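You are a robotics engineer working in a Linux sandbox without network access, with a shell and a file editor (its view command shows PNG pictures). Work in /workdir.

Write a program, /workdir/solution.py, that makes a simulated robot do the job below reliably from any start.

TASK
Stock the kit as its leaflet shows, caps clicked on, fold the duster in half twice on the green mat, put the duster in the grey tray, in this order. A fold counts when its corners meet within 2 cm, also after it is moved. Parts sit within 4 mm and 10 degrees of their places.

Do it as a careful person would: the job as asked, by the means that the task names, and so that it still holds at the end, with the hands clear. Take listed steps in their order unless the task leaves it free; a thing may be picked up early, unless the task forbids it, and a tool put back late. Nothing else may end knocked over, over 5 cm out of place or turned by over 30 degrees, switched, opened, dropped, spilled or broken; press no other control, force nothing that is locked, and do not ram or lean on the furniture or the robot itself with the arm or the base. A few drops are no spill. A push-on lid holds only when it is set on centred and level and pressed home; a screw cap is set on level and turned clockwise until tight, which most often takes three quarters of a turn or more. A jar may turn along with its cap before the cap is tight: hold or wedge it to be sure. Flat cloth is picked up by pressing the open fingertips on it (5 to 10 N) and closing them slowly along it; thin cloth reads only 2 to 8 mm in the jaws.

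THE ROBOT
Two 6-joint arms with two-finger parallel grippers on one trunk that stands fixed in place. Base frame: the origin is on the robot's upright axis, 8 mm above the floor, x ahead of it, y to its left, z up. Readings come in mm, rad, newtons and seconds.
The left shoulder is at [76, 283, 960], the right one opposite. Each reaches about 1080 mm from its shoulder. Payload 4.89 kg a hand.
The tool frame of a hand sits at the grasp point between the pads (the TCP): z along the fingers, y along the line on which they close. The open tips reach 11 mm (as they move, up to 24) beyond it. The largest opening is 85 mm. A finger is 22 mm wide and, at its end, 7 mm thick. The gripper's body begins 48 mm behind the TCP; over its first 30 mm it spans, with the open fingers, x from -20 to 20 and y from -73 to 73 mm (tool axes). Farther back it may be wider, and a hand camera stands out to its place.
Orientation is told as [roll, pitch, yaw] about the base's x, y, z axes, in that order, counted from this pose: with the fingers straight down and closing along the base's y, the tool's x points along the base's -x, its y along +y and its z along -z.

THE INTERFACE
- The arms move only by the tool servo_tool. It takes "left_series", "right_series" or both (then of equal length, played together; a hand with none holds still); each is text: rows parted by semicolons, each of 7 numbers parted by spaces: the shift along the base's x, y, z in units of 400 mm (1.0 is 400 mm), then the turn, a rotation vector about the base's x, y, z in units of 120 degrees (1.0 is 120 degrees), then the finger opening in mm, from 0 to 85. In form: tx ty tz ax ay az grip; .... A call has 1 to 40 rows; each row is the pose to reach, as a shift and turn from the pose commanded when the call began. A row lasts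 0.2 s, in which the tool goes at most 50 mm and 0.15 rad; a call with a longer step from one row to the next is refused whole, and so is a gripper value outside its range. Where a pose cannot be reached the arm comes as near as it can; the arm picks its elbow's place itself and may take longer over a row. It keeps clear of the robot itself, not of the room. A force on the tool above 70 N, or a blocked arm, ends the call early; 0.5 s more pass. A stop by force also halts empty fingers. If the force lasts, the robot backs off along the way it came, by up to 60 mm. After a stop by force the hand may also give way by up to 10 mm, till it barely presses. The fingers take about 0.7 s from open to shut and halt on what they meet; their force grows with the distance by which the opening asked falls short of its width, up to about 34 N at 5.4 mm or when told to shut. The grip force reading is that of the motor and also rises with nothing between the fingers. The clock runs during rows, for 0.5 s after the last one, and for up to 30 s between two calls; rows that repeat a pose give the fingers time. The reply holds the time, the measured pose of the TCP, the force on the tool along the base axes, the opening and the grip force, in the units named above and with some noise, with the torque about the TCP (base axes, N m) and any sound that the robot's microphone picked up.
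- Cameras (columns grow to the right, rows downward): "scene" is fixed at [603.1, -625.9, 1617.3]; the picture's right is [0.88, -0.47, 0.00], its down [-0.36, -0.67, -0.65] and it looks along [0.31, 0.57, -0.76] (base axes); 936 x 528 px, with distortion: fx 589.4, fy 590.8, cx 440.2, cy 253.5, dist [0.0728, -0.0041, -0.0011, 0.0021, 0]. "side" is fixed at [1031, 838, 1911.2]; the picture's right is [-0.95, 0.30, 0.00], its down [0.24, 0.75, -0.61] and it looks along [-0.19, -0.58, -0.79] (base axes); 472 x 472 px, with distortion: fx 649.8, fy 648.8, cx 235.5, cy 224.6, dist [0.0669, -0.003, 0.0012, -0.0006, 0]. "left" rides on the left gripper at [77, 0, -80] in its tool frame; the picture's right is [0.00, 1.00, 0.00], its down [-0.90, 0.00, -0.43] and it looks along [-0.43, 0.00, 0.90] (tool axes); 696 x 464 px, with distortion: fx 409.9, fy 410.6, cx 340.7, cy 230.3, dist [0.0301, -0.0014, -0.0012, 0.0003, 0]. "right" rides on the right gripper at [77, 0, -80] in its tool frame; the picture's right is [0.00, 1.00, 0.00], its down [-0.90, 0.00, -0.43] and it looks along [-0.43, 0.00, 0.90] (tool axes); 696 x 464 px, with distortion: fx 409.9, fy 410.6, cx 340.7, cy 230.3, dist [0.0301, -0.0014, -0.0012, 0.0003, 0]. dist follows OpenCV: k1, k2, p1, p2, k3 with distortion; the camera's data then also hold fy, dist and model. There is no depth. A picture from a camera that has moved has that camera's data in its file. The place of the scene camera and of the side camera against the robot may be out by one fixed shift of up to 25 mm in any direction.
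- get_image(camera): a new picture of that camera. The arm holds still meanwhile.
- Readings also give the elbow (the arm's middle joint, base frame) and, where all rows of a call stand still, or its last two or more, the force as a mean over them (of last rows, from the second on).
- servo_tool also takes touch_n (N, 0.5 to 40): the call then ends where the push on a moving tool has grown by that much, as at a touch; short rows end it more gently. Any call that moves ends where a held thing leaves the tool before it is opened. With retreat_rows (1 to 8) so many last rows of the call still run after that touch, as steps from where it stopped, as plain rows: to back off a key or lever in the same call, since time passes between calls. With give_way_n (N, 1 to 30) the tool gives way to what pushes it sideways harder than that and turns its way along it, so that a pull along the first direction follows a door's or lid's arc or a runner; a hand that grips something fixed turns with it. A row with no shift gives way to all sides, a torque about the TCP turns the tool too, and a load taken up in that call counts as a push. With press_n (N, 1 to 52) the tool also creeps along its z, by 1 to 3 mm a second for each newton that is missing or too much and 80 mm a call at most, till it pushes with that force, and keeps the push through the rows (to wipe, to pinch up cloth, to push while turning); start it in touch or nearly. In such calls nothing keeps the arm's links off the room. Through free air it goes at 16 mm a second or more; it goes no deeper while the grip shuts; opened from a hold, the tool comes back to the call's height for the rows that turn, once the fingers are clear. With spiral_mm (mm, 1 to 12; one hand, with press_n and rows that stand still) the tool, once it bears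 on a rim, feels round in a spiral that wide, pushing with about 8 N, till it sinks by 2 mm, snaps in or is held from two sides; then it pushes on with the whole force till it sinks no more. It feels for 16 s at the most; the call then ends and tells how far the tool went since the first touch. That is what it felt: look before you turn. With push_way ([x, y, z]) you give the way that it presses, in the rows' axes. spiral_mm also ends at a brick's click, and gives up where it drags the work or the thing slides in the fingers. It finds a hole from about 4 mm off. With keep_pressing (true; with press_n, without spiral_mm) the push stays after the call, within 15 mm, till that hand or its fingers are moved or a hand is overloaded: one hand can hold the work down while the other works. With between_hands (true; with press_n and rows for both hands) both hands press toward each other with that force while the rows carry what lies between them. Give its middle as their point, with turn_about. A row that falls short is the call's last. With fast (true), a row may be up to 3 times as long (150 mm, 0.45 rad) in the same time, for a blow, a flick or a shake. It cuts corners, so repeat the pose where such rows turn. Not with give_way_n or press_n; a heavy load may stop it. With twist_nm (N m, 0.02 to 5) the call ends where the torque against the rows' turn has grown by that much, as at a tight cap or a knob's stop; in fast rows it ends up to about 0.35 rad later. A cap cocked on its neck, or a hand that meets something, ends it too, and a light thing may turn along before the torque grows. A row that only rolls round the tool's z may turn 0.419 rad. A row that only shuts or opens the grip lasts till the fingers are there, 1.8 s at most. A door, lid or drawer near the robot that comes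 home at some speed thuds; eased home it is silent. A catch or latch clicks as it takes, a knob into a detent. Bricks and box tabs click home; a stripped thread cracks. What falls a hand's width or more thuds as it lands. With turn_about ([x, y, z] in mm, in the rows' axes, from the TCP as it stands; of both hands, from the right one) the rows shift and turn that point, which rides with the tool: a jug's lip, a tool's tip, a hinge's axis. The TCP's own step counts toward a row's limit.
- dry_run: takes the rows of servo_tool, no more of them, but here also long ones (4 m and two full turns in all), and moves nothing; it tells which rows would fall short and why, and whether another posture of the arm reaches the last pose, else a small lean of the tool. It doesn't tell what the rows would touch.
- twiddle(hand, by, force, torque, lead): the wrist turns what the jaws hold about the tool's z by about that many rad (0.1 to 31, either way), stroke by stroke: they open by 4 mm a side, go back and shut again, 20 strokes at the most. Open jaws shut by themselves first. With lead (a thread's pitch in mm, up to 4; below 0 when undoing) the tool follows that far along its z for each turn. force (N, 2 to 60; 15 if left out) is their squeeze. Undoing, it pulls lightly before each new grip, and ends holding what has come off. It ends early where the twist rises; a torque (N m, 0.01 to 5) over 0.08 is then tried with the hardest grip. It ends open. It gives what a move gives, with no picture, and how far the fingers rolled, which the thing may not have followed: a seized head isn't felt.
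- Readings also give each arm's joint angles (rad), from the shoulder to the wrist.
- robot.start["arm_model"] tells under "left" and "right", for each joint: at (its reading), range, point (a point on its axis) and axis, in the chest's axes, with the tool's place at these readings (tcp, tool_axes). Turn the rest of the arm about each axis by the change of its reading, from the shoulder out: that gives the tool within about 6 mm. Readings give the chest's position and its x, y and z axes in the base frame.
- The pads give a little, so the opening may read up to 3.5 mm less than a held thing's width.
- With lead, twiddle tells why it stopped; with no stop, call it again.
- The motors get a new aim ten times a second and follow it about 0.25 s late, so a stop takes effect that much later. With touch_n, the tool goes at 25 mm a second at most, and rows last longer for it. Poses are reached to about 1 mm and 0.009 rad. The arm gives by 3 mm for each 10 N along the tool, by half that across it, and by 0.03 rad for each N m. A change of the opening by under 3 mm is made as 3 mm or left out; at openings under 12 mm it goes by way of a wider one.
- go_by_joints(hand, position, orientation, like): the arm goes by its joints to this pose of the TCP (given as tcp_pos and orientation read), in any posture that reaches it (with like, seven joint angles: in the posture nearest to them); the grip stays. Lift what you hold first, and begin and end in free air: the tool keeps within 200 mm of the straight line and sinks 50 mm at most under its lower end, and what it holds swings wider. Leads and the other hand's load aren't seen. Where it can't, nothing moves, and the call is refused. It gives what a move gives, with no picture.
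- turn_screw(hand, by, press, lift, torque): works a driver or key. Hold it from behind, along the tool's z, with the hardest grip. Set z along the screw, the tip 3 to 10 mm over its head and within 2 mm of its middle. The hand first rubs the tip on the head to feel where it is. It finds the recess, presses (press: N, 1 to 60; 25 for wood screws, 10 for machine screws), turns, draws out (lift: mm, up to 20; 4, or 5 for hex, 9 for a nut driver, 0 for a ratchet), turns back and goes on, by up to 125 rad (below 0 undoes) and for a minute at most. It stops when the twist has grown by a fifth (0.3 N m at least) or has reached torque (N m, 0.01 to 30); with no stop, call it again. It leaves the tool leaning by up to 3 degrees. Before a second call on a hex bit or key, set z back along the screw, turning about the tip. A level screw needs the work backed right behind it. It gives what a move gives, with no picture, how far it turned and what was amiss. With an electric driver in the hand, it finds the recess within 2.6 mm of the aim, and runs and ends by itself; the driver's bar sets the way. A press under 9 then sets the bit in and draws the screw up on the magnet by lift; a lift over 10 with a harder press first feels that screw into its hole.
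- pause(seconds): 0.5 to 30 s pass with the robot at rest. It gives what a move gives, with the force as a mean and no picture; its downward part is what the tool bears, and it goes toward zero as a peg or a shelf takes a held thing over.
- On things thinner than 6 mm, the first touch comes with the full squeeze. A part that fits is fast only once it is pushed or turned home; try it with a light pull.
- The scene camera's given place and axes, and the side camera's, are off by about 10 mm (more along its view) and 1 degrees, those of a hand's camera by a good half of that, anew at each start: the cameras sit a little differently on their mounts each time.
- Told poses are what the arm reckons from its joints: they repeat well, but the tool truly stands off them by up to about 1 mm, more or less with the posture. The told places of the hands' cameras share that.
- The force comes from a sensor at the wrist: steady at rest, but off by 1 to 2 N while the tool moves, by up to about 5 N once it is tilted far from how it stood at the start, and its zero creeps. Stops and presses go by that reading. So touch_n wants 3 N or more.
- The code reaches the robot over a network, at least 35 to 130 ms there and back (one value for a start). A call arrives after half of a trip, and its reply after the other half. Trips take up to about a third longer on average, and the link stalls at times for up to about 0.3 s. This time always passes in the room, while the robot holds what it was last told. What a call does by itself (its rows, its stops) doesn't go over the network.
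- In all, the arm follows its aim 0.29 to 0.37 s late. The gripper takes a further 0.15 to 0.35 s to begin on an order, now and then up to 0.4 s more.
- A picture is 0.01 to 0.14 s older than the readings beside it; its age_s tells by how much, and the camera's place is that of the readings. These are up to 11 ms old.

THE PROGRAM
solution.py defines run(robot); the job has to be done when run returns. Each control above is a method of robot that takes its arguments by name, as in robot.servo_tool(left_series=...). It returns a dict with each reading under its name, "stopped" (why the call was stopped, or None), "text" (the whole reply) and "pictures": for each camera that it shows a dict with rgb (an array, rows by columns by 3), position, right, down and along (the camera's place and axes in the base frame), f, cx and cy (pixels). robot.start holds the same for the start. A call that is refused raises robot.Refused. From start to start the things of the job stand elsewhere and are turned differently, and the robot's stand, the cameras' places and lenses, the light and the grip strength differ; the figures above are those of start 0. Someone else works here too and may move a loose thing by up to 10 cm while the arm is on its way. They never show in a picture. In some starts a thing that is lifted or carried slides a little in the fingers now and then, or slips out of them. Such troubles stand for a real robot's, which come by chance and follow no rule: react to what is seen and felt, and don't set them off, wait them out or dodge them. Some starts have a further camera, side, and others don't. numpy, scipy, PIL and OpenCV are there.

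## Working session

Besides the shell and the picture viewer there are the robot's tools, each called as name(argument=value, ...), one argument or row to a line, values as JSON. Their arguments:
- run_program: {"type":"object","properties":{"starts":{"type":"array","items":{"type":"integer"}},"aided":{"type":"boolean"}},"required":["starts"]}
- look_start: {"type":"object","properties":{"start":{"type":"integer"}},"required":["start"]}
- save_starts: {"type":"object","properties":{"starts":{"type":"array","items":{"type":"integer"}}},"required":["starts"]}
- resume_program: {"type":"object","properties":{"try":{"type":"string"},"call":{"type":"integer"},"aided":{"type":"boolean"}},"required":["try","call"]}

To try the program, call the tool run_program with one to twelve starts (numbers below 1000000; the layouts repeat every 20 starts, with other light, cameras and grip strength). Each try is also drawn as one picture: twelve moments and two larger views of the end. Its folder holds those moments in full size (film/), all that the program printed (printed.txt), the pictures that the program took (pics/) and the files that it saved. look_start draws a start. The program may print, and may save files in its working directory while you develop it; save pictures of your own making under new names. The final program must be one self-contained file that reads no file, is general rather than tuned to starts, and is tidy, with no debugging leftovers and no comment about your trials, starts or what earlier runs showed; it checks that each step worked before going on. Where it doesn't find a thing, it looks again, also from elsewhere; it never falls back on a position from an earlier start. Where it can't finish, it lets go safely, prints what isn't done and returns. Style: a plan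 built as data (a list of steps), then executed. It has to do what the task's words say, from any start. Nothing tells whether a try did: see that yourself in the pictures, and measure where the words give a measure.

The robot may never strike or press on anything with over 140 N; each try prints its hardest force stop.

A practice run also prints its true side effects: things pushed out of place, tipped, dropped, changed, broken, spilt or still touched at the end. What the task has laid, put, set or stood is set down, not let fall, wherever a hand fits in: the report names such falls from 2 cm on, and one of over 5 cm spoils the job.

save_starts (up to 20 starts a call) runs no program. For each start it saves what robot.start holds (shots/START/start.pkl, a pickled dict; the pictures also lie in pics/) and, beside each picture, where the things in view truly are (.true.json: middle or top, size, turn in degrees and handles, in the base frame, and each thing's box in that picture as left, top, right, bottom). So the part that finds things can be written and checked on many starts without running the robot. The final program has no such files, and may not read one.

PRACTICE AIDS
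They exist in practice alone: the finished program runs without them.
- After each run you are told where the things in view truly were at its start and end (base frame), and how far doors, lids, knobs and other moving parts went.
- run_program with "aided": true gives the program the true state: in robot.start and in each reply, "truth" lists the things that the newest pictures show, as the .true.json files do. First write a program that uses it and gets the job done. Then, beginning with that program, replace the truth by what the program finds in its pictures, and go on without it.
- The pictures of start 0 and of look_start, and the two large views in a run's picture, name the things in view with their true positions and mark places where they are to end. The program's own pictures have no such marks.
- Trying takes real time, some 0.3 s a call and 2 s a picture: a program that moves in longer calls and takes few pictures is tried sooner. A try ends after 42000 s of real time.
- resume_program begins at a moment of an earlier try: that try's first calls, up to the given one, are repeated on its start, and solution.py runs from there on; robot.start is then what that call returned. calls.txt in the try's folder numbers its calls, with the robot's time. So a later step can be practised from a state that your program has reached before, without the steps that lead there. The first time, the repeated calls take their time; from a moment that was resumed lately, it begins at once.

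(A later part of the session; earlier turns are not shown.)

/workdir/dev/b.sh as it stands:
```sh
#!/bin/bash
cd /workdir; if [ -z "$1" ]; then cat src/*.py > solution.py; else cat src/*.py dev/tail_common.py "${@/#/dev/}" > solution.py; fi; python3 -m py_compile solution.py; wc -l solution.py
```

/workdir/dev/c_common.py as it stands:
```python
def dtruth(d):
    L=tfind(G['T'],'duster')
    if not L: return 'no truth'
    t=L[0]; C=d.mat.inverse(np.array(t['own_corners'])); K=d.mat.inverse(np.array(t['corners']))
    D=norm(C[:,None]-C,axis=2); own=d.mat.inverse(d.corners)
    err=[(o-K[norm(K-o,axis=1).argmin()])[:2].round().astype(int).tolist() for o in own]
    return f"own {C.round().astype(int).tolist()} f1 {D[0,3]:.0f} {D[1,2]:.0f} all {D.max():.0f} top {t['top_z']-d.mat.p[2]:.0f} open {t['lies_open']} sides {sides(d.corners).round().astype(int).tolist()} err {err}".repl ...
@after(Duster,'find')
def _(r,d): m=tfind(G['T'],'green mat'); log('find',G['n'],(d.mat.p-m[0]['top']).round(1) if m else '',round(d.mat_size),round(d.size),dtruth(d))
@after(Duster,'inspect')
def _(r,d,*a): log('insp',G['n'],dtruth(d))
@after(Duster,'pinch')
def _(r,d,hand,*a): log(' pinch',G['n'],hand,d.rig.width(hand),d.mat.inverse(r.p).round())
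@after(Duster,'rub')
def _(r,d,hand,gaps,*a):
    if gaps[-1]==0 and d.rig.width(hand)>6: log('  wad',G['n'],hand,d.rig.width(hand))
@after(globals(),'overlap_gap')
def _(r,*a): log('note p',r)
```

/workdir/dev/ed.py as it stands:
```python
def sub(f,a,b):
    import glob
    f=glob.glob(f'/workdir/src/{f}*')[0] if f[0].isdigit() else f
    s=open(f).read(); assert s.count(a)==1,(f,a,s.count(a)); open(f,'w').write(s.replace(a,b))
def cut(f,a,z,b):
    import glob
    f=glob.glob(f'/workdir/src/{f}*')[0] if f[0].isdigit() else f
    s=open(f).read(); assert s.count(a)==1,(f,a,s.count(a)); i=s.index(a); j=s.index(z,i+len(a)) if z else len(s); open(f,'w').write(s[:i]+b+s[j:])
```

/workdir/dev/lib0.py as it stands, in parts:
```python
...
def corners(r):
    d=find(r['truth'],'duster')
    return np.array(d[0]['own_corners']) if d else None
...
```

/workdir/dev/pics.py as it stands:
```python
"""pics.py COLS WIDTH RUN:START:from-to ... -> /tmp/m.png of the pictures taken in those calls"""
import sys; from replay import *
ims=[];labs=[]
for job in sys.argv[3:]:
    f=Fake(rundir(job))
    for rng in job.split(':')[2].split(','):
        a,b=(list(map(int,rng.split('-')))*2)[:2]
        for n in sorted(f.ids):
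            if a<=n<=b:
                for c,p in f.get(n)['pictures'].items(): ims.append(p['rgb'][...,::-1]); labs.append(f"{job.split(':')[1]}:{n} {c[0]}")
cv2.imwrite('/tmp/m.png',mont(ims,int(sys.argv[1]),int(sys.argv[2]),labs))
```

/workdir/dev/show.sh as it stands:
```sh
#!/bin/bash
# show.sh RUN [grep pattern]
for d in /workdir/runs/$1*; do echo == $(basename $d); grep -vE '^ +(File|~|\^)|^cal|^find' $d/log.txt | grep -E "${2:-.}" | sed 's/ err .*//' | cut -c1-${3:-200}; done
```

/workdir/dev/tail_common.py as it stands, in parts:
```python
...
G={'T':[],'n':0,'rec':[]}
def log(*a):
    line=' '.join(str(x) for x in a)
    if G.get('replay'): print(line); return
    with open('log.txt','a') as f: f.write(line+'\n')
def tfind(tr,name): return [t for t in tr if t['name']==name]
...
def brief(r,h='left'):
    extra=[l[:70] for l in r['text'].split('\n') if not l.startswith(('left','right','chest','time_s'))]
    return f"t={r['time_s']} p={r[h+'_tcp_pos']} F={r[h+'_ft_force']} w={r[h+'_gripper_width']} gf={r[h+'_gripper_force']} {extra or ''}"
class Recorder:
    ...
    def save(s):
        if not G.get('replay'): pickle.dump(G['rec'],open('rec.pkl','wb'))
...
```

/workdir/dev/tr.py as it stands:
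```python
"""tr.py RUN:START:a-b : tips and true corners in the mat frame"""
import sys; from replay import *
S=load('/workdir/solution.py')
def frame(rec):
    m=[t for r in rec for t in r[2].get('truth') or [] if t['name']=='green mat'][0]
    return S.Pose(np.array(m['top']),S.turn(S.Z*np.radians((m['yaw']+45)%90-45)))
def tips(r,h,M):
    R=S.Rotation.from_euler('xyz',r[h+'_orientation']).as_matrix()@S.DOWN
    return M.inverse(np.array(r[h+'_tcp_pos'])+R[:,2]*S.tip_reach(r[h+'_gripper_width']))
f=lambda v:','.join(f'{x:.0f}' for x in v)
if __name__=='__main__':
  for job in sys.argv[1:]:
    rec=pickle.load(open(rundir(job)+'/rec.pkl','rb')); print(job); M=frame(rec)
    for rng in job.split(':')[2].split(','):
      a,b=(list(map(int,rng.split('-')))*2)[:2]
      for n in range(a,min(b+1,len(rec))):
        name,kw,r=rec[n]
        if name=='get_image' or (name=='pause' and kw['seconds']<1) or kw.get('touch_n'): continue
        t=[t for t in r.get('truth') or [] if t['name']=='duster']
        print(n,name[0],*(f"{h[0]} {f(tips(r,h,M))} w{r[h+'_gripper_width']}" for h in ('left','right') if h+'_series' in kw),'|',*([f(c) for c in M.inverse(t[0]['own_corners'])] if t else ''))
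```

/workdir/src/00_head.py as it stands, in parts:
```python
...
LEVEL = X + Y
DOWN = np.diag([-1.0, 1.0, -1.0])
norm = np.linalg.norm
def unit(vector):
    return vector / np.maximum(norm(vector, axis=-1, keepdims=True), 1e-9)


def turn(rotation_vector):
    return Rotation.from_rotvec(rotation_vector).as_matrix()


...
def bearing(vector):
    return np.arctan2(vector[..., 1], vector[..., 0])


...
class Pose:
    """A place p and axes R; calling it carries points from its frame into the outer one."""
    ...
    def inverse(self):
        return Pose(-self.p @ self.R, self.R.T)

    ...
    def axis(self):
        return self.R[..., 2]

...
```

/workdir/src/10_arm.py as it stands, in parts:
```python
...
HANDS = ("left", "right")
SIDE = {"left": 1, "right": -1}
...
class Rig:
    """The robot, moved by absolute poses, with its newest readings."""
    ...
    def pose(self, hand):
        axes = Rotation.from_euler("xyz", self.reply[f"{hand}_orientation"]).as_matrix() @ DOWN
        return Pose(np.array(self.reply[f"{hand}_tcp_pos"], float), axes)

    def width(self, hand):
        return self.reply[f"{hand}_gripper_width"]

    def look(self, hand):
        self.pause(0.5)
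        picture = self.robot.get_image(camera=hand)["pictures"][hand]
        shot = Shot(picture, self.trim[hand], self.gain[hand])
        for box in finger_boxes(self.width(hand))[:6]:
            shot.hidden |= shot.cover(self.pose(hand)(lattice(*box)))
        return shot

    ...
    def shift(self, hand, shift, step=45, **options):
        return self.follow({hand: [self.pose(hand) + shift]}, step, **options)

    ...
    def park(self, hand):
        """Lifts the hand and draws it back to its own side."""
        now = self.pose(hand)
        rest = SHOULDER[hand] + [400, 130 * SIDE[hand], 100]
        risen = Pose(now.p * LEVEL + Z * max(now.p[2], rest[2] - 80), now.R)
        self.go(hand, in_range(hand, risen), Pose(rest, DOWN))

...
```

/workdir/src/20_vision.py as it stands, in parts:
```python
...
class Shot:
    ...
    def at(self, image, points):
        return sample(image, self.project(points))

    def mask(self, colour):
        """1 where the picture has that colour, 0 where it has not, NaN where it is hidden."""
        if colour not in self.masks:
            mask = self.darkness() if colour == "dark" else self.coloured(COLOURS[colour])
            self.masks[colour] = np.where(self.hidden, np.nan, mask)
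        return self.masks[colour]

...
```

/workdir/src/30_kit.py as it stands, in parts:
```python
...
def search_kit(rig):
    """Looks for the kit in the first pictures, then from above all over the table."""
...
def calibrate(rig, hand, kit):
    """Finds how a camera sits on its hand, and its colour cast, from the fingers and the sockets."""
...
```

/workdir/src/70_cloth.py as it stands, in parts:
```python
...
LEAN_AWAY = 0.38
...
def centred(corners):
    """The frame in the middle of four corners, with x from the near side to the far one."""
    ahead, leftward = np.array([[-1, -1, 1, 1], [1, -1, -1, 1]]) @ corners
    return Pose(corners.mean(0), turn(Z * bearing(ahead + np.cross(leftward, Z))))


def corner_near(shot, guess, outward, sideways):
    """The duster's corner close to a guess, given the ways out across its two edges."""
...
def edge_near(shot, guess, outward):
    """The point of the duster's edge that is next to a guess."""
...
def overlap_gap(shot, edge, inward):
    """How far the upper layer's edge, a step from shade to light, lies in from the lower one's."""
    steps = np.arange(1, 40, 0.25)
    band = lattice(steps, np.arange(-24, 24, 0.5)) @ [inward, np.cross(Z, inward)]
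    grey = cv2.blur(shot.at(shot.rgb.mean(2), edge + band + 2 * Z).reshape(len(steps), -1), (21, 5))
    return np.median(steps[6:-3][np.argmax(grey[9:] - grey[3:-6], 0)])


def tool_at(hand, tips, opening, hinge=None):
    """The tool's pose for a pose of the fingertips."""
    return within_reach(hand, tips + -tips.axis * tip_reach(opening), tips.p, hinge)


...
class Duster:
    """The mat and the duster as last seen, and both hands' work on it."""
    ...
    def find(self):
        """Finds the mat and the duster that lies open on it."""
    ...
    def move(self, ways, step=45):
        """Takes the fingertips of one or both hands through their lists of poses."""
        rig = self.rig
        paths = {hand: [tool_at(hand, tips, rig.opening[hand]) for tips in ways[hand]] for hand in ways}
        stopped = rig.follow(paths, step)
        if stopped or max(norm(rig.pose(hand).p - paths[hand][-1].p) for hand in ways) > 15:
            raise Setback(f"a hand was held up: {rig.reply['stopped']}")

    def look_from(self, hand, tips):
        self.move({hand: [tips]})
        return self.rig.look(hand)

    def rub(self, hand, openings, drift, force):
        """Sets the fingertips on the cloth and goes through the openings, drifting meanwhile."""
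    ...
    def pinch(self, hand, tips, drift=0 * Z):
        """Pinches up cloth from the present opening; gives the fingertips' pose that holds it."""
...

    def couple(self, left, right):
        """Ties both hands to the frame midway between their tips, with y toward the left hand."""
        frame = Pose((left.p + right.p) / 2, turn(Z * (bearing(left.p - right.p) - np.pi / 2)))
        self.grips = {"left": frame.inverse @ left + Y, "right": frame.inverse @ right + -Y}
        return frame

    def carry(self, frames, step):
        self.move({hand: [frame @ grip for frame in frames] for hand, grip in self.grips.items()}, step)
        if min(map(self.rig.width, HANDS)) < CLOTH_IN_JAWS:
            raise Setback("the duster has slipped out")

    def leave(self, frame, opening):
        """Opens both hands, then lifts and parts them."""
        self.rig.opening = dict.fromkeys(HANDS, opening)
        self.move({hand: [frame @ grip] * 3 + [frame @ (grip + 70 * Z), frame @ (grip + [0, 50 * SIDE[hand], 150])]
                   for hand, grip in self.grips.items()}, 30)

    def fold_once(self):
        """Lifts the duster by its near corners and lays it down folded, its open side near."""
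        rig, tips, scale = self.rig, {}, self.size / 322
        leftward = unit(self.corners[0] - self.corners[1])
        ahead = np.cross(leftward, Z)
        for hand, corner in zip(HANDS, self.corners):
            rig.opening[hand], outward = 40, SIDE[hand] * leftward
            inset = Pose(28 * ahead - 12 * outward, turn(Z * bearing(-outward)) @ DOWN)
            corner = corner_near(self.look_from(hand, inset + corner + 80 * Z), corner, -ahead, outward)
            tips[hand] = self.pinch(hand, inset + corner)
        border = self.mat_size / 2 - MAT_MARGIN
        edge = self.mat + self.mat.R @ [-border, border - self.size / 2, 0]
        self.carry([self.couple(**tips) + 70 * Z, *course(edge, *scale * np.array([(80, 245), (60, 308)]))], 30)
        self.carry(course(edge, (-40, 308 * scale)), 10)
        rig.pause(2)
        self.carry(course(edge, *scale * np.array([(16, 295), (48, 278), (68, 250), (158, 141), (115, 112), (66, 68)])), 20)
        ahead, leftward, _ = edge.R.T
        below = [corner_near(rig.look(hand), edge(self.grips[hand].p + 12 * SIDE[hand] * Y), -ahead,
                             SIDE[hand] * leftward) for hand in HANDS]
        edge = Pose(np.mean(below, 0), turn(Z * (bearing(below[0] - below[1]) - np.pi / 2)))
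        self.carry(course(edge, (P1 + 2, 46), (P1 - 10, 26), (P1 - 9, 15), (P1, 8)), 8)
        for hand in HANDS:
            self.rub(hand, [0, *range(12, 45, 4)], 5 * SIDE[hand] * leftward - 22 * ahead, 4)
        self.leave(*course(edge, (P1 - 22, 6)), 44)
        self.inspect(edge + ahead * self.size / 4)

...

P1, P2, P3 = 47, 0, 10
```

```bash
cd /workdir/dev && python3 - <<'E'
from ed import *
sub('70','''    def couple(self, left, right):
        """Ties both hands to the frame midway between their tips, with y toward the left hand."""
        frame = Pose((left.p + right.p) / 2, turn(Z * (bearing(left.p - right.p) - np.pi / 2)))
        self.grips = {"left": frame.inverse @ left + Y, "right": frame.inverse @ right + -Y}
        return frame
''','''    def couple(self, left, right, span=None):
        """Ties both hands, span apart or just taut, to a frame between them with y to the left."""
        frame = Pose((left.p + right.p) / 2, turn(Z * (bearing(left.p - right.p) - np.pi / 2)))
        span = span or norm(left.p - right.p) + 2
        self.grips = {hand: Pose(SIDE[hand] * span / 2 * Y, frame.R.T @ tips.R)
                      for hand, tips in zip(HANDS, (left, right))}
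        return frame
''')
cut('70','    def fold_once(self):','        border = self.mat_size','''    def take_corners(self):
        """Pinches the duster by its two near corners."""
        tips, leftward = {}, unit(self.corners[0] - self.corners[1])
        ahead = np.cross(leftward, Z)
        for hand, corner in zip(HANDS, self.corners):
            self.rig.opening[hand], outward = 40, SIDE[hand] * leftward
            inset = Pose(28 * ahead - 12 * outward, turn(Z * bearing(-outward)) @ DOWN)
            corner = corner_near(self.look_from(hand, inset + corner + 80 * Z), corner, -ahead, outward)
            tips[hand] = self.pinch(hand, inset + corner)
        return self.couple(**tips, span=self.size - 15.5)

    def fold_once(self, P1=49):
        """Lifts the duster by its near corners and lays it down folded, its open side near."""
        rig, scale = self.rig, self.size / 322
''')
sub('70','self.carry([self.couple(**tips) + 70 * Z,','self.carry([self.take_corners() + 70 * Z,')
sub('70','''

P1, P2, P3 = 47, 0, 10
''','')
E
cat > c5.py <<'E'
def tc(d): return np.array(tfind(G['T'],'duster')[0]['own_corners'])
def true_corners(d):
    C=tc(d); C=C*LEVEL+Z*d.mat.p[2]; tips={}; leftward=unit(C[0]-C[1]); ahead=np.cross(leftward,Z)
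    for hand,corner in zip(HANDS,C):
        d.rig.opening[hand],outward=40,SIDE[hand]*leftward
        inset=Pose(28*ahead-12*outward,turn(Z*bearing(-outward))@DOWN)
        d.move({hand:[inset+corner+80*Z]}); tips[hand]=d.pinch(hand,inset+corner)
    return d.couple(**tips,span=d.size-15.5)
def trial(d,P1,lean,centre):
    rig=d.rig; d.fold_once(P1)
    strip=centred(d.corners); (ahead,leftward,_),upright=strip.R.T,strip.R@DOWN
    near,far=d.corners.reshape(2,2,3).mean(1); rig.park('right'); rig.opening['left']=36
    leant=tool_at('left',Pose(near,turn(-leftward*lean)@upright),36,leftward).R
    shot=d.look_from('left',Pose(near+40*ahead+60*Z,turn(leftward*0.15)@upright))
    near=edge_near(shot,near,-ahead); gap=overlap_gap(shot,near,ahead); F=Pose(near,strip.R)
    f=lambda:' '.join(','.join(f'{x:.0f}' for x in c[:2]) for c in F.inverse(tc(d))[[0,3,1,2]])
    before=f()
    tips=d.pinch('left',Pose(near+centre*ahead,leant)); w=rig.width('left')
    shot=d.look_from('left',tips+25*Z); ok=shot.at(shot.mask('pink'),near+6*ahead)<0.5; n=G['n']
    left=Pose(tips.p,tool_at('left',Pose(tips.p,turn(-leftward*LEAN_AWAY)@upright),36,leftward).R)
    d.move({'left':[left+7*Z]}); rig.opening['right']=36
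    shot=d.look_from('right',Pose(far+40*ahead+70*Z,upright))
    spine=d.couple(left,d.pinch('right',Pose(edge_near(shot,far,ahead)-9*ahead,upright)))
    d.carry([spine+65*Z],12); rig.look('left')
    log('TRIAL',n,G['n'],P1,round(float(np.arccos(-leant[2,2])),2),centre,'gap',gap,'w',w,rig.width('right'),'OK' if ok else 'MISS','|',before,'|',f())
    d.carry([spine+25*Z],12); d.leave(spine+25*Z,30); rig.park('right'); rig.park('left')
TRIALS=[(49,.3,9),(49,.2,9),(49,.38,9),(47,.3,9),(47,.38,8),(51,.3,9),(51,.38,10),(47,.2,7)]
def run(robot):
    robot=Recorder(robot)
    try:
        rig=Rig(robot); rig.park('right'); kit=search_kit(rig); rig.park('left')
        calibrate(rig,'right',kit); rig.park('right'); kit=calibrate(rig,'left',kit)
        d=Duster(rig,kit); d.find()
        for t in TRIALS:
            trial(d,*t); Duster.take_corners=true_corners
        log('DONE')
    except Exception: log('FAIL',G['n'],traceback.format_exc()[-400:],brief(rig.reply),brief(rig.reply,'right')); [robot.get_image(camera=c) for c in ('left','right','scene')]
    finally: robot.save()
E
./b.sh c_common.py c5.py
```

```text
1560 solution.py
```

run_program(
  starts=[5,10,15,27],
  aided=true,
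)

```text
start 5: the program ran to its end; ended at 394 s after 167 calls; force stops 0; side effects: kit cloth is still touched; picture: runs/039_start5/film.png
truly, at the start (base frame, mm): contact cleaner bottle middle [393.0, 719.0, 774.0], turned 56.0 degrees; screen cleaner bottle middle [656.0, 662.0, 774.0], turned -172.0 degrees; swab tube middle [569.0, 651.0, 774.0], turned 145.0 degrees; soft brush middle [552.0, 573.0, 792.0], turned -75.0 degrees; brass brush middle [610.0, 588.0, 792.0], turned -75.0 degrees; contact pen middle [668.0, 604.0, 789.0], turned -75.0 degrees; bottle cap middle [373.0, 446.0, 743.0], turned 172.0 degrees; bottle cap middle [611.0, 733.0, 743.0], turned 28.0 degrees; bottle cap middle [478.0, 615.0, 743.0], turned -98.0 degrees; pen cap middle [445.0, 561.0, 743.0], turned 56.0 degrees; duster middle [699.0, 55.0, 736.0], its own corners [[478.0, 130.0, 736.0], [616.0, -167.0, 735.0], [915.0, -14.0, 735.0], [786.0, 258.0, 735.0]], 97% lying open; green mat top [690.0, 63.0, 734.0], turned -76.0 degrees; grey tray top [542.0, 397.0, 738.0], turned -76.0 degrees; brush holder middle [610.0, 588.0, 748.0], turned -75.0 degrees; cleaning kit middle [574.0, 405.0, 754.0], turned -76.0 degrees; small microphone middle [357.0, 779.0, 749.0], turned -79.0 degrees
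truly, at the end (base frame, mm): contact cleaner bottle middle [393.0, 719.0, 774.0], turned 56.0 degrees; screen cleaner bottle middle [656.0, 662.0, 774.0], turned -172.0 degrees; swab tube middle [569.0, 651.0, 774.0], turned 145.0 degrees; soft brush middle [552.0, 573.0, 792.0], turned -75.0 degrees; brass brush middle [610.0, 588.0, 792.0], turned -75.0 degrees; contact pen middle [668.0, 604.0, 789.0], turned -75.0 degrees; bottle cap middle [373.0, 446.0, 743.0], turned 172.0 degrees; bottle cap middle [611.0, 733.0, 743.0], turned 28.0 degrees; bottle cap middle [478.0, 615.0, 743.0], turned -98.0 degrees; pen cap middle [445.0, 561.0, 743.0], turned 56.0 degrees; duster middle [587.0, 92.0, 762.0], its own corners [[503.0, 223.0, 801.0], [585.0, -99.0, 788.0], [498.0, 17.0, 735.0], [514.0, 230.0, 810.0]], 39% lying open; green mat top [690.0, 63.0, 734.0], turned -76.0 degrees; grey tray top [542.0, 397.0, 738.0], turned -76.0 degrees; cleaning kit middle [574.0, 405.0, 754.0], turned -76.0 degrees; brush holder middle [610.0, 588.0, 748.0], turned -75.0 degrees

start 10: the program ran to its end; ended at 738 s after 322 calls; force stops 0; side effects: kit cloth is still touched; picture: runs/039_start10/film.png
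truly, at the start (base frame, mm): contact cleaner bottle middle [713.0, 219.0, 785.0], turned 66.0 degrees; screen cleaner bottle middle [917.0, 216.0, 785.0], turned -80.0 degrees; swab tube middle [872.0, 149.0, 785.0], turned -129.0 degrees; soft brush middle [765.0, 110.0, 803.0], turned -106.0 degrees; brass brush middle [823.0, 93.0, 803.0], turned -106.0 degrees; contact pen middle [880.0, 76.0, 800.0], turned -106.0 degrees; bottle cap middle [650.0, 214.0, 754.0], turned 172.0 degrees; bottle cap middle [638.0, 115.0, 754.0], turned -44.0 degrees; bottle cap middle [586.0, 118.0, 754.0], turned -67.0 degrees; pen cap middle [565.0, -3.0, 754.0], turned 73.0 degrees; duster middle [700.0, -451.0, 747.0], its own corners [[545.0, -277.0, 747.0], [518.0, -603.0, 746.0], [853.0, -618.0, 746.0], [876.0, -317.0, 746.0]], 96% lying open; green mat top [695.0, -442.0, 745.0], turned -102.0 degrees; grey tray top [708.0, -77.0, 749.0], turned -102.0 degrees; cleaning kit middle [739.0, -84.0, 765.0], turned -102.0 degrees; small microphone middle [708.0, 348.0, 760.0], turned -105.0 degrees; brush holder middle [823.0, 93.0, 759.0], turned -106.0 degrees
truly, at the end (base frame, mm): contact cleaner bottle middle [713.0, 219.0, 785.0], turned 66.0 degrees; screen cleaner bottle middle [917.0, 216.0, 785.0], turned -80.0 degrees; swab tube middle [872.0, 149.0, 785.0], turned -129.0 degrees; soft brush middle [765.0, 110.0, 803.0], turned -106.0 degrees; brass brush middle [823.0, 93.0, 803.0], turned -106.0 degrees; contact pen middle [880.0, 76.0, 800.0], turned -106.0 degrees; bottle cap middle [650.0, 214.0, 754.0], turned 172.0 degrees; bottle cap middle [638.0, 115.0, 754.0], turned -44.0 degrees; bottle cap middle [586.0, 118.0, 754.0], turned -67.0 degrees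; pen cap middle [565.0, -3.0, 754.0], turned 73.0 degrees; duster middle [602.0, -396.0, 767.0], its own corners [[602.0, -220.0, 799.0], [535.0, -540.0, 801.0], [527.0, -555.0, 746.0], [545.0, -230.0, 746.0]], 41% lying open; green mat top [695.0, -442.0, 745.0], turned -102.0 degrees; grey tray top [708.0, -77.0, 749.0], turned -102.0 degrees; cleaning kit middle [739.0, -84.0, 765.0], turned -102.0 degrees; brush holder middle [823.0, 93.0, 759.0], turned -106.0 degrees

start 15: the program ran to its end; ended at 322 s after 147 calls; force stops 0; side effects: none; picture: runs/039_start15/film.png
truly, at the start (base frame, mm): contact cleaner bottle middle [660.0, 254.0, 767.0], turned -4.0 degrees; screen cleaner bottle middle [595.0, 168.0, 767.0], turned -52.0 degrees; swab tube middle [739.0, 215.0, 767.0], turned 67.0 degrees; soft brush middle [807.0, 264.0, 785.0], turned -89.0 degrees; brass brush middle [867.0, 266.0, 785.0], turned -89.0 degrees; contact pen middle [927.0, 267.0, 782.0], turned -89.0 degrees; bottle cap middle [644.0, 346.0, 736.0], turned 113.0 degrees; bottle cap middle [711.0, 392.0, 736.0], turned 151.0 degrees; bottle cap middle [785.0, 397.0, 736.0], turned -122.0 degrees; pen cap middle [999.0, 341.0, 736.0], turned -83.0 degrees; duster middle [907.0, -286.0, 729.0], its own corners [[698.0, -183.0, 729.0], [795.0, -496.0, 728.0], [1112.0, -384.0, 728.0], [1020.0, -97.0, 728.0]], 96% lying open; green mat top [896.0, -303.0, 727.0], turned -82.0 degrees; grey tray top [780.0, 44.0, 731.0], turned -82.0 degrees; small microphone middle [632.0, 442.0, 742.0], turned -85.0 degrees; spare battery pack middle [600.0, 559.0, 770.0], turned -82.0 degrees; cleaning kit middle [812.0, 49.0, 747.0], turned -82.0 degrees
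truly, at the end (base frame, mm): contact cleaner bottle middle [660.0, 254.0, 767.0], turned -4.0 degrees; screen cleaner bottle middle [595.0, 168.0, 767.0], turned -52.0 degrees; swab tube middle [739.0, 215.0, 767.0], turned 67.0 degrees; soft brush middle [807.0, 264.0, 785.0], turned -89.0 degrees; brass brush middle [867.0, 266.0, 785.0], turned -89.0 degrees; contact pen middle [927.0, 267.0, 782.0], turned -89.0 degrees; bottle cap middle [644.0, 346.0, 736.0], turned 113.0 degrees; bottle cap middle [711.0, 392.0, 736.0], turned 151.0 degrees; bottle cap middle [785.0, 397.0, 736.0], turned -122.0 degrees; pen cap middle [999.0, 341.0, 736.0], turned -83.0 degrees; duster middle [771.0, -286.0, 733.0], its own corners [[679.0, -154.0, 730.0], [718.0, -437.0, 729.0], [713.0, -432.0, 728.0], [671.0, -165.0, 728.0]], 42% lying open; green mat top [896.0, -303.0, 727.0], turned -82.0 degrees; grey tray top [780.0, 44.0, 731.0], turned -82.0 degrees; cleaning kit middle [812.0, 49.0, 747.0], turned -82.0 degrees

start 27: the program ran to its end; ended at 517 s after 232 calls; force stops 0; side effects: kit cloth is still touched; picture: runs/039_start27/film.png
truly, at the start (base frame, mm): contact cleaner bottle middle [684.0, 344.0, 781.0], turned -180.0 degrees; screen cleaner bottle middle [877.0, 428.0, 781.0], turned -48.0 degrees; swab tube middle [793.0, 368.0, 781.0], turned 138.0 degrees; soft brush middle [706.0, 282.0, 799.0], turned -99.0 degrees; brass brush middle [765.0, 273.0, 799.0], turned -99.0 degrees; contact pen middle [824.0, 263.0, 796.0], turned -99.0 degrees; bottle cap middle [630.0, 354.0, 750.0], turned 55.0 degrees; bottle cap middle [723.0, 391.0, 750.0], turned -125.0 degrees; bottle cap middle [550.0, 418.0, 750.0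], turned -56.0 degrees; pen cap middle [858.0, 322.0, 750.0], turned -59.0 degrees; duster middle [606.0, -241.0, 743.0], its own corners [[437.0, -81.0, 743.0], [438.0, -408.0, 742.0], [773.0, -394.0, 742.0], [770.0, -93.0, 742.0]], 97% lying open; green mat top [604.0, -227.0, 741.0], turned -99.0 degrees; grey tray top [598.0, 139.0, 745.0], turned -99.0 degrees; small microphone middle [577.0, 563.0, 756.0], turned -102.0 degrees; small microphone middle [687.0, 545.0, 756.0], turned -97.0 degrees; brush holder middle [765.0, 273.0, 755.0], turned -99.0 degrees
truly, at the end (base frame, mm): contact cleaner bottle middle [684.0, 344.0, 781.0], turned -180.0 degrees; screen cleaner bottle middle [877.0, 428.0, 781.0], turned -48.0 degrees; swab tube middle [793.0, 368.0, 781.0], turned 138.0 degrees; soft brush middle [706.0, 282.0, 799.0], turned -99.0 degrees; brass brush middle [765.0, 273.0, 799.0], turned -99.0 degrees; contact pen middle [824.0, 263.0, 796.0], turned -99.0 degrees; bottle cap middle [630.0, 354.0, 750.0], turned 55.0 degrees; bottle cap middle [723.0, 391.0, 750.0], turned -125.0 degrees; bottle cap middle [550.0, 418.0, 750.0], turned -56.0 degrees; pen cap middle [858.0, 322.0, 750.0], turned -59.0 degrees; duster middle [509.0, -196.0, 763.0], its own corners [[495.0, -9.0, 797.0], [448.0, -335.0, 805.0], [443.0, -364.0, 742.0], [453.0, -45.0, 743.0]], 41% lying open; green mat top [604.0, -227.0, 741.0], turned -99.0 degrees; grey tray top [598.0, 139.0, 745.0], turned -99.0 degrees; cleaning kit middle [630.0, 133.0, 761.0], turned -99.0 degrees; brush holder middle [765.0, 273.0, 755.0], turned -99.0 degrees
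```

```bash
cd /workdir/dev; ./show.sh 039 "TRIAL|FAIL|Setback|Error"
```

```text
== 039_start10
TRIAL 74 84 49 0.3 9 gap 9.25 w 3.6 3.9 OK | 10,166 6,162 15,-171 12,-166 | 6,134 5,134 4,-133 2,-132
TRIAL 127 137 49 0.2 9 gap 17.75 w 3.9 3.3 OK | 11,168 4,165 13,-167 10,-164 | 6,134 0,132 -0,-130 1,-133
TRIAL 180 190 49 0.38 9 gap 15.75 w 2.7 3.3 OK | 18,172 11,168 11,-166 7,-162 | 4,135 1,132 5,-133 4,-134
TRIAL 233 243 47 0.3 9 gap 16.0 w 2.7 3.3 OK | 13,170 8,167 8,-166 7,-162 | -3,130 -3,131 1,-129 1,-131
TRIAL 286 299 47 0.38 8 gap 29.875 w 2.4 2.1 OK | 6,168 -2,163 38,-163 8,-162 | 7,134 -0,136 22,-133 5,-136
FAIL 319 ahead,
    raise Setback("the duster's corner is not where it should be")
<run_path>.Setback: the duster's corner is not where it should be
== 039_start15
TRIAL 79 89 49 0.3 9 gap 14.0 w 4.1 4.3 OK | 16,165 10,159 23,-172 19,-168 | 10,136 4,132 4,-136 4,-135
TRIAL 132 142 49 0.38 9 gap 25.25 w 4.1 4.9 OK | 20,169 14,164 17,-165 14,-162 | 13,144 4,135 9,-140 6,-135
FAIL 144 ^^^^^^^^^^^^^^^^^
    raise Setback(f"a hand was held up: {rig.reply['stopped']}")
<run_path>.Setback: a hand was held up: stopped in row 10 (left hand): the arm was blocked (arm near the other arm); the commanded pose is now the measured one
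== 039_start27
TRIAL 74 93 49 0.3 9 gap 11.5 w 3.9 2.1 OK | 12,166 7,163 15,-169 8,-165 | 5,135 -2,133 10,-135 2,-134
TRIAL 136 152 49 0.2 9 gap 14.875 w 6.0 2.1 OK | 6,166 1,161 33,-165 15,-167 | 1,129 -4,129 23,-132 3,-134
TRIAL 198 211 49 0.38 9 gap 20.75 w 2.3 2.1 OK | 1,169 -3,153 35,-159 41,-171 | 1,129 -10,115 21,-136 27,-152
FAIL 229 ahead,
    raise Setback("the duster's corner is not where it should be")
<run_path>.Setback: the duster's corner is not where it should be
== 039_start5
TRIAL 74 87 49 0.3 9 gap 10.75 w 4.1 2.0 OK | 9,167 9,166 12,-167 9,-163 | 5,135 -1,134 7,-132 1,-131
TRIAL 130 146 49 0.2 9 gap 6.25 w 2.7 2.0 MISS | 11,167 19,164 4,-163 4,-164 | -2,130 16,153 4,-131 15,-150
FAIL 164 ahead,
    raise Setback("the duster's corner is not where it should be")
<run_path>.Setback: the duster's corner is not where it should be
```

```bash
cd /workdir/dev && python3 tr.py 038:10:68-95 038:18:68-89 038:13:68-89 | grep -v "^[0-9]* s r [-0-9,]* w85"; python3 pics.py 4 440 038:10:74,90,98,105 038:18:74,84,92,99 038:13:74,84,92,99
```

```text
038:10:68-95
69 s l -204,34,15 w36.9 | -201,203,3 -205,-132,3 -205,-128,1 -204,200,1
71 s l -203,34,4 w2.7 | -220,185,3 -217,-119,3 -214,-120,1 -214,190,1
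72 s l -204,34,20 w2.7 | -222,183,3 -219,-117,3 -215,-119,1 -216,187,1
75 s l -203,35,7 w2.7 | -222,183,3 -219,-117,3 -215,-119,1 -216,187,1
76 s r -4,34,70 w36.0 | -222,183,3 -219,-117,3 -215,-119,1 -216,187,1
79 s r -62,36,15 w36.0 | -222,183,3 -219,-117,3 -215,-119,1 -216,187,1
81 s r -62,36,2 w6.9 | -211,182,3 -208,-116,4 -215,-119,1 -216,187,1
82 s r -63,36,10 w14.4 | -211,182,3 -208,-116,3 -215,-119,1 -216,187,1
84 s r -62,36,2 w7.5 | -211,182,3 -208,-116,4 -215,-119,1 -216,187,1
85 s r -62,36,10 w14.7 | -212,182,3 -209,-117,3 -215,-119,1 -216,187,1
87 s r -62,36,2 w2.4 | -211,182,3 -204,-116,3 -215,-119,1 -216,187,1
88 s l -205,34,49 w2.7 r -62,34,46 w2.4 | -213,171,4 -205,-107,3 -216,-110,1 -217,176,1
91 s l -145,-43,168 w2.7 r -3,-43,168 w2.4 | -149,-24,20 -150,-50,24 -153,-44,9 -164,-24,16
92 p | -149,-21,20 -150,-45,25 -152,-39,9 -164,-22,16
93 s l -145,181,12 w2.7 r -2,181,12 w2.4 | -154,40,1 -146,30,6 -153,29,4 -163,33,1
94 s l -196,187,161 w29.7 r 47,186,162 w30.3 | -153,41,1 -147,33,7 -154,33,4 -164,35,1
95 s l -436,921,292 w29.7 | -153,41,1 -147,33,7 -154,33,4 -164,35,1
038:18:68-89
69 s l -203,32,16 w36.0 | -203,201,3 -200,-133,3 -199,-132,1 -201,197,1
71 s l -202,31,4 w3.3 | -220,186,3 -213,-119,3 -210,-123,1 -214,185,1
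72 s l -203,35,21 w3.3 | -220,186,3 -218,-114,2 -214,-119,1 -214,185,1
75 s l -204,32,7 w3.3 | -219,185,3 -218,-115,2 -214,-119,1 -214,185,1
76 s r -7,39,70 w36.0 | -219,185,3 -218,-115,2 -214,-119,1 -214,185,1
79 s r -59,38,16 w36.0 | -219,185,3 -218,-115,2 -214,-119,1 -214,185,1
81 s r -57,37,2 w5.3 | -212,185,3 -210,-117,3 -213,-118,1 -214,185,1
82 s l -203,32,50 w3.3 r -59,39,47 w2.0 | -216,175,3 -206,-107,3 -209,-111,1 -216,176,1
85 s l -147,-45,169 w3.3 r -1,-44,168 w2.0 | -149,-31,18 -150,-51,21 -146,-47,8 -158,-43,11
86 p | -148,-38,18 -149,-54,21 -146,-53,8 -157,-48,12
87 s l -148,178,13 w3.6 r -2,180,12 w2.0 | -153,38,1 -153,25,6 -152,23,5 -165,31,1
88 s l -199,185,161 w29.7 r 46,186,162 w30.0 | -153,38,1 -153,25,6 -152,23,5 -165,31,1
89 s l -93,597,292 w29.7 | -153,38,1 -153,25,6 -152,23,5 -165,31,1
038:13:68-89
69 s l -203,39,15 w36.0 | -201,205,3 -204,-128,2 -207,-126,0 -203,202,0
71 s l -203,38,2 w3.8 | -217,189,2 -216,-115,2 -215,-117,0 -214,190,0
72 s l -204,41,19 w3.8 | -217,189,2 -220,-110,2 -218,-112,0 -214,190,0
75 s l -204,39,6 w3.8 | -217,189,2 -220,-110,2 -218,-112,0 -214,190,0
76 s r -6,36,69 w36.4 | -217,189,2 -220,-110,2 -218,-112,0 -214,190,0
79 s r -56,35,14 w36.4 | -216,190,2 -220,-110,2 -218,-112,0 -214,190,0
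81 s r -56,35,1 w4.9 | -208,190,2 -216,-111,3 -218,-112,0 -213,189,1
82 s l -205,39,48 w3.8 r -56,36,45 w4.9 | -209,181,2 -216,-100,2 -217,-101,0 -213,180,0
85 s l -151,-41,167 w3.8 r -1,-43,167 w4.5 | -154,-27,17 -162,-56,23 -157,-49,14 -159,-30,17
86 p | -153,-28,17 -162,-55,24 -156,-50,14 -159,-31,17
87 s l -150,182,11 w3.8 r -0,182,9 w4.9 | -162,44,0 -159,30,5 -156,29,3 -159,33,1
88 s l -200,188,159 w30.1 r 50,187,161 w29.7 | -162,44,0 -160,32,5 -158,31,3 -159,35,1
89 s l -522,736,310 w30.1 | -162,44,0 -160,32,5 -158,31,3 -159,35,1
```

View /tmp/m.png

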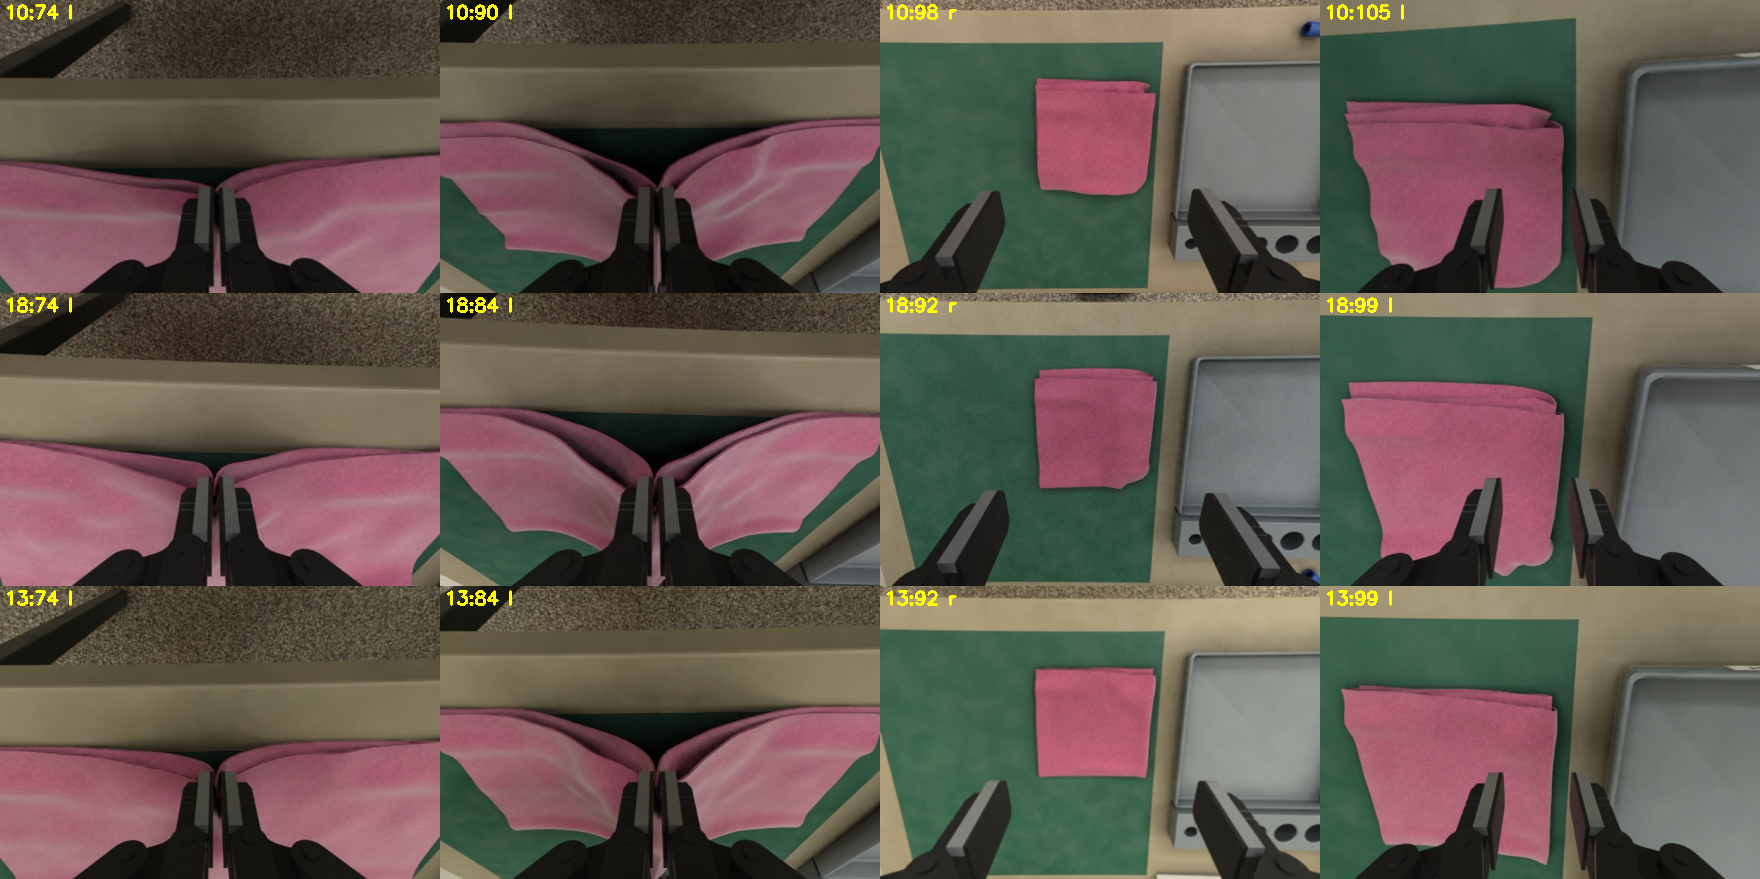

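```bash
cd /workdir/dev && cat > c6.py <<'E'
def run(robot):
    robot=Recorder(robot)
    try:
        rig=Rig(robot); rig.park('right'); kit=search_kit(rig); rig.park('left')
        calibrate(rig,'right',kit); rig.park('right'); kit=calibrate(rig,'left',kit)
        d=Duster(rig,kit); d.find(); d.fold_once()
        strip=centred(d.corners); (ahead,leftward,_),upright=strip.R.T,strip.R@DOWN
        far=d.corners[2:].mean(0)
        for y,inset in zip((-125,-70,-15,40,95),np.roll([-1,1,3,5,7],int(kit.p[0]/7)%5)):
            rig.opening['right']=36; g=far+y*leftward
            shot=d.look_from('right',Pose(g+40*ahead+70*Z,upright))
            e=edge_near(shot,g,ahead); far=far+e-g; tips=Pose(e-inset*ahead,upright)
            d.move({'right':[tips+16*Z]}); d.rub('right',[*np.arange(36,11,-4),0],0*Z,7); w=rig.width('right'); ax=rig.pose('right').axis@strip.R
            d.look_from('right',tips+40*Z)
            log('TRIAL',G['n'],'inset',inset,'lean',ax[:2],'w',w,rig.width('right'))
            d.move({'right':[tips+10*Z]}); d.rub('right',[0,*range(12,41,4)],0*Z,4); rig.shift('right',25*Z)
        log('DONE')
    except Exception: log('FAIL',G['n'],traceback.format_exc()[-400:],brief(rig.reply),brief(rig.reply,'right')); [robot.get_image(camera=c) for c in ('left','right','scene')]
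    finally: robot.save()
E
./b.sh c_common.py c6.py; python3 tr.py 039:15:140-144
```

```text
1541 solution.py
039:15:140-144
140 s l -199,33,64 w1.9 r -45,34,60 w4.9 | -195,177,3 -196,-107,3 -199,-102,1 -204,168,1
143 s l -198,33,23 w1.9 r -45,35,24 w4.9 | -195,177,3 -196,-107,3 -199,-102,1 -204,168,1
144 s l -229,33,142 w30.0 r -14,34,142 w30.0 | -194,178,3 -195,-108,2 -199,-102,1 -204,168,1
```

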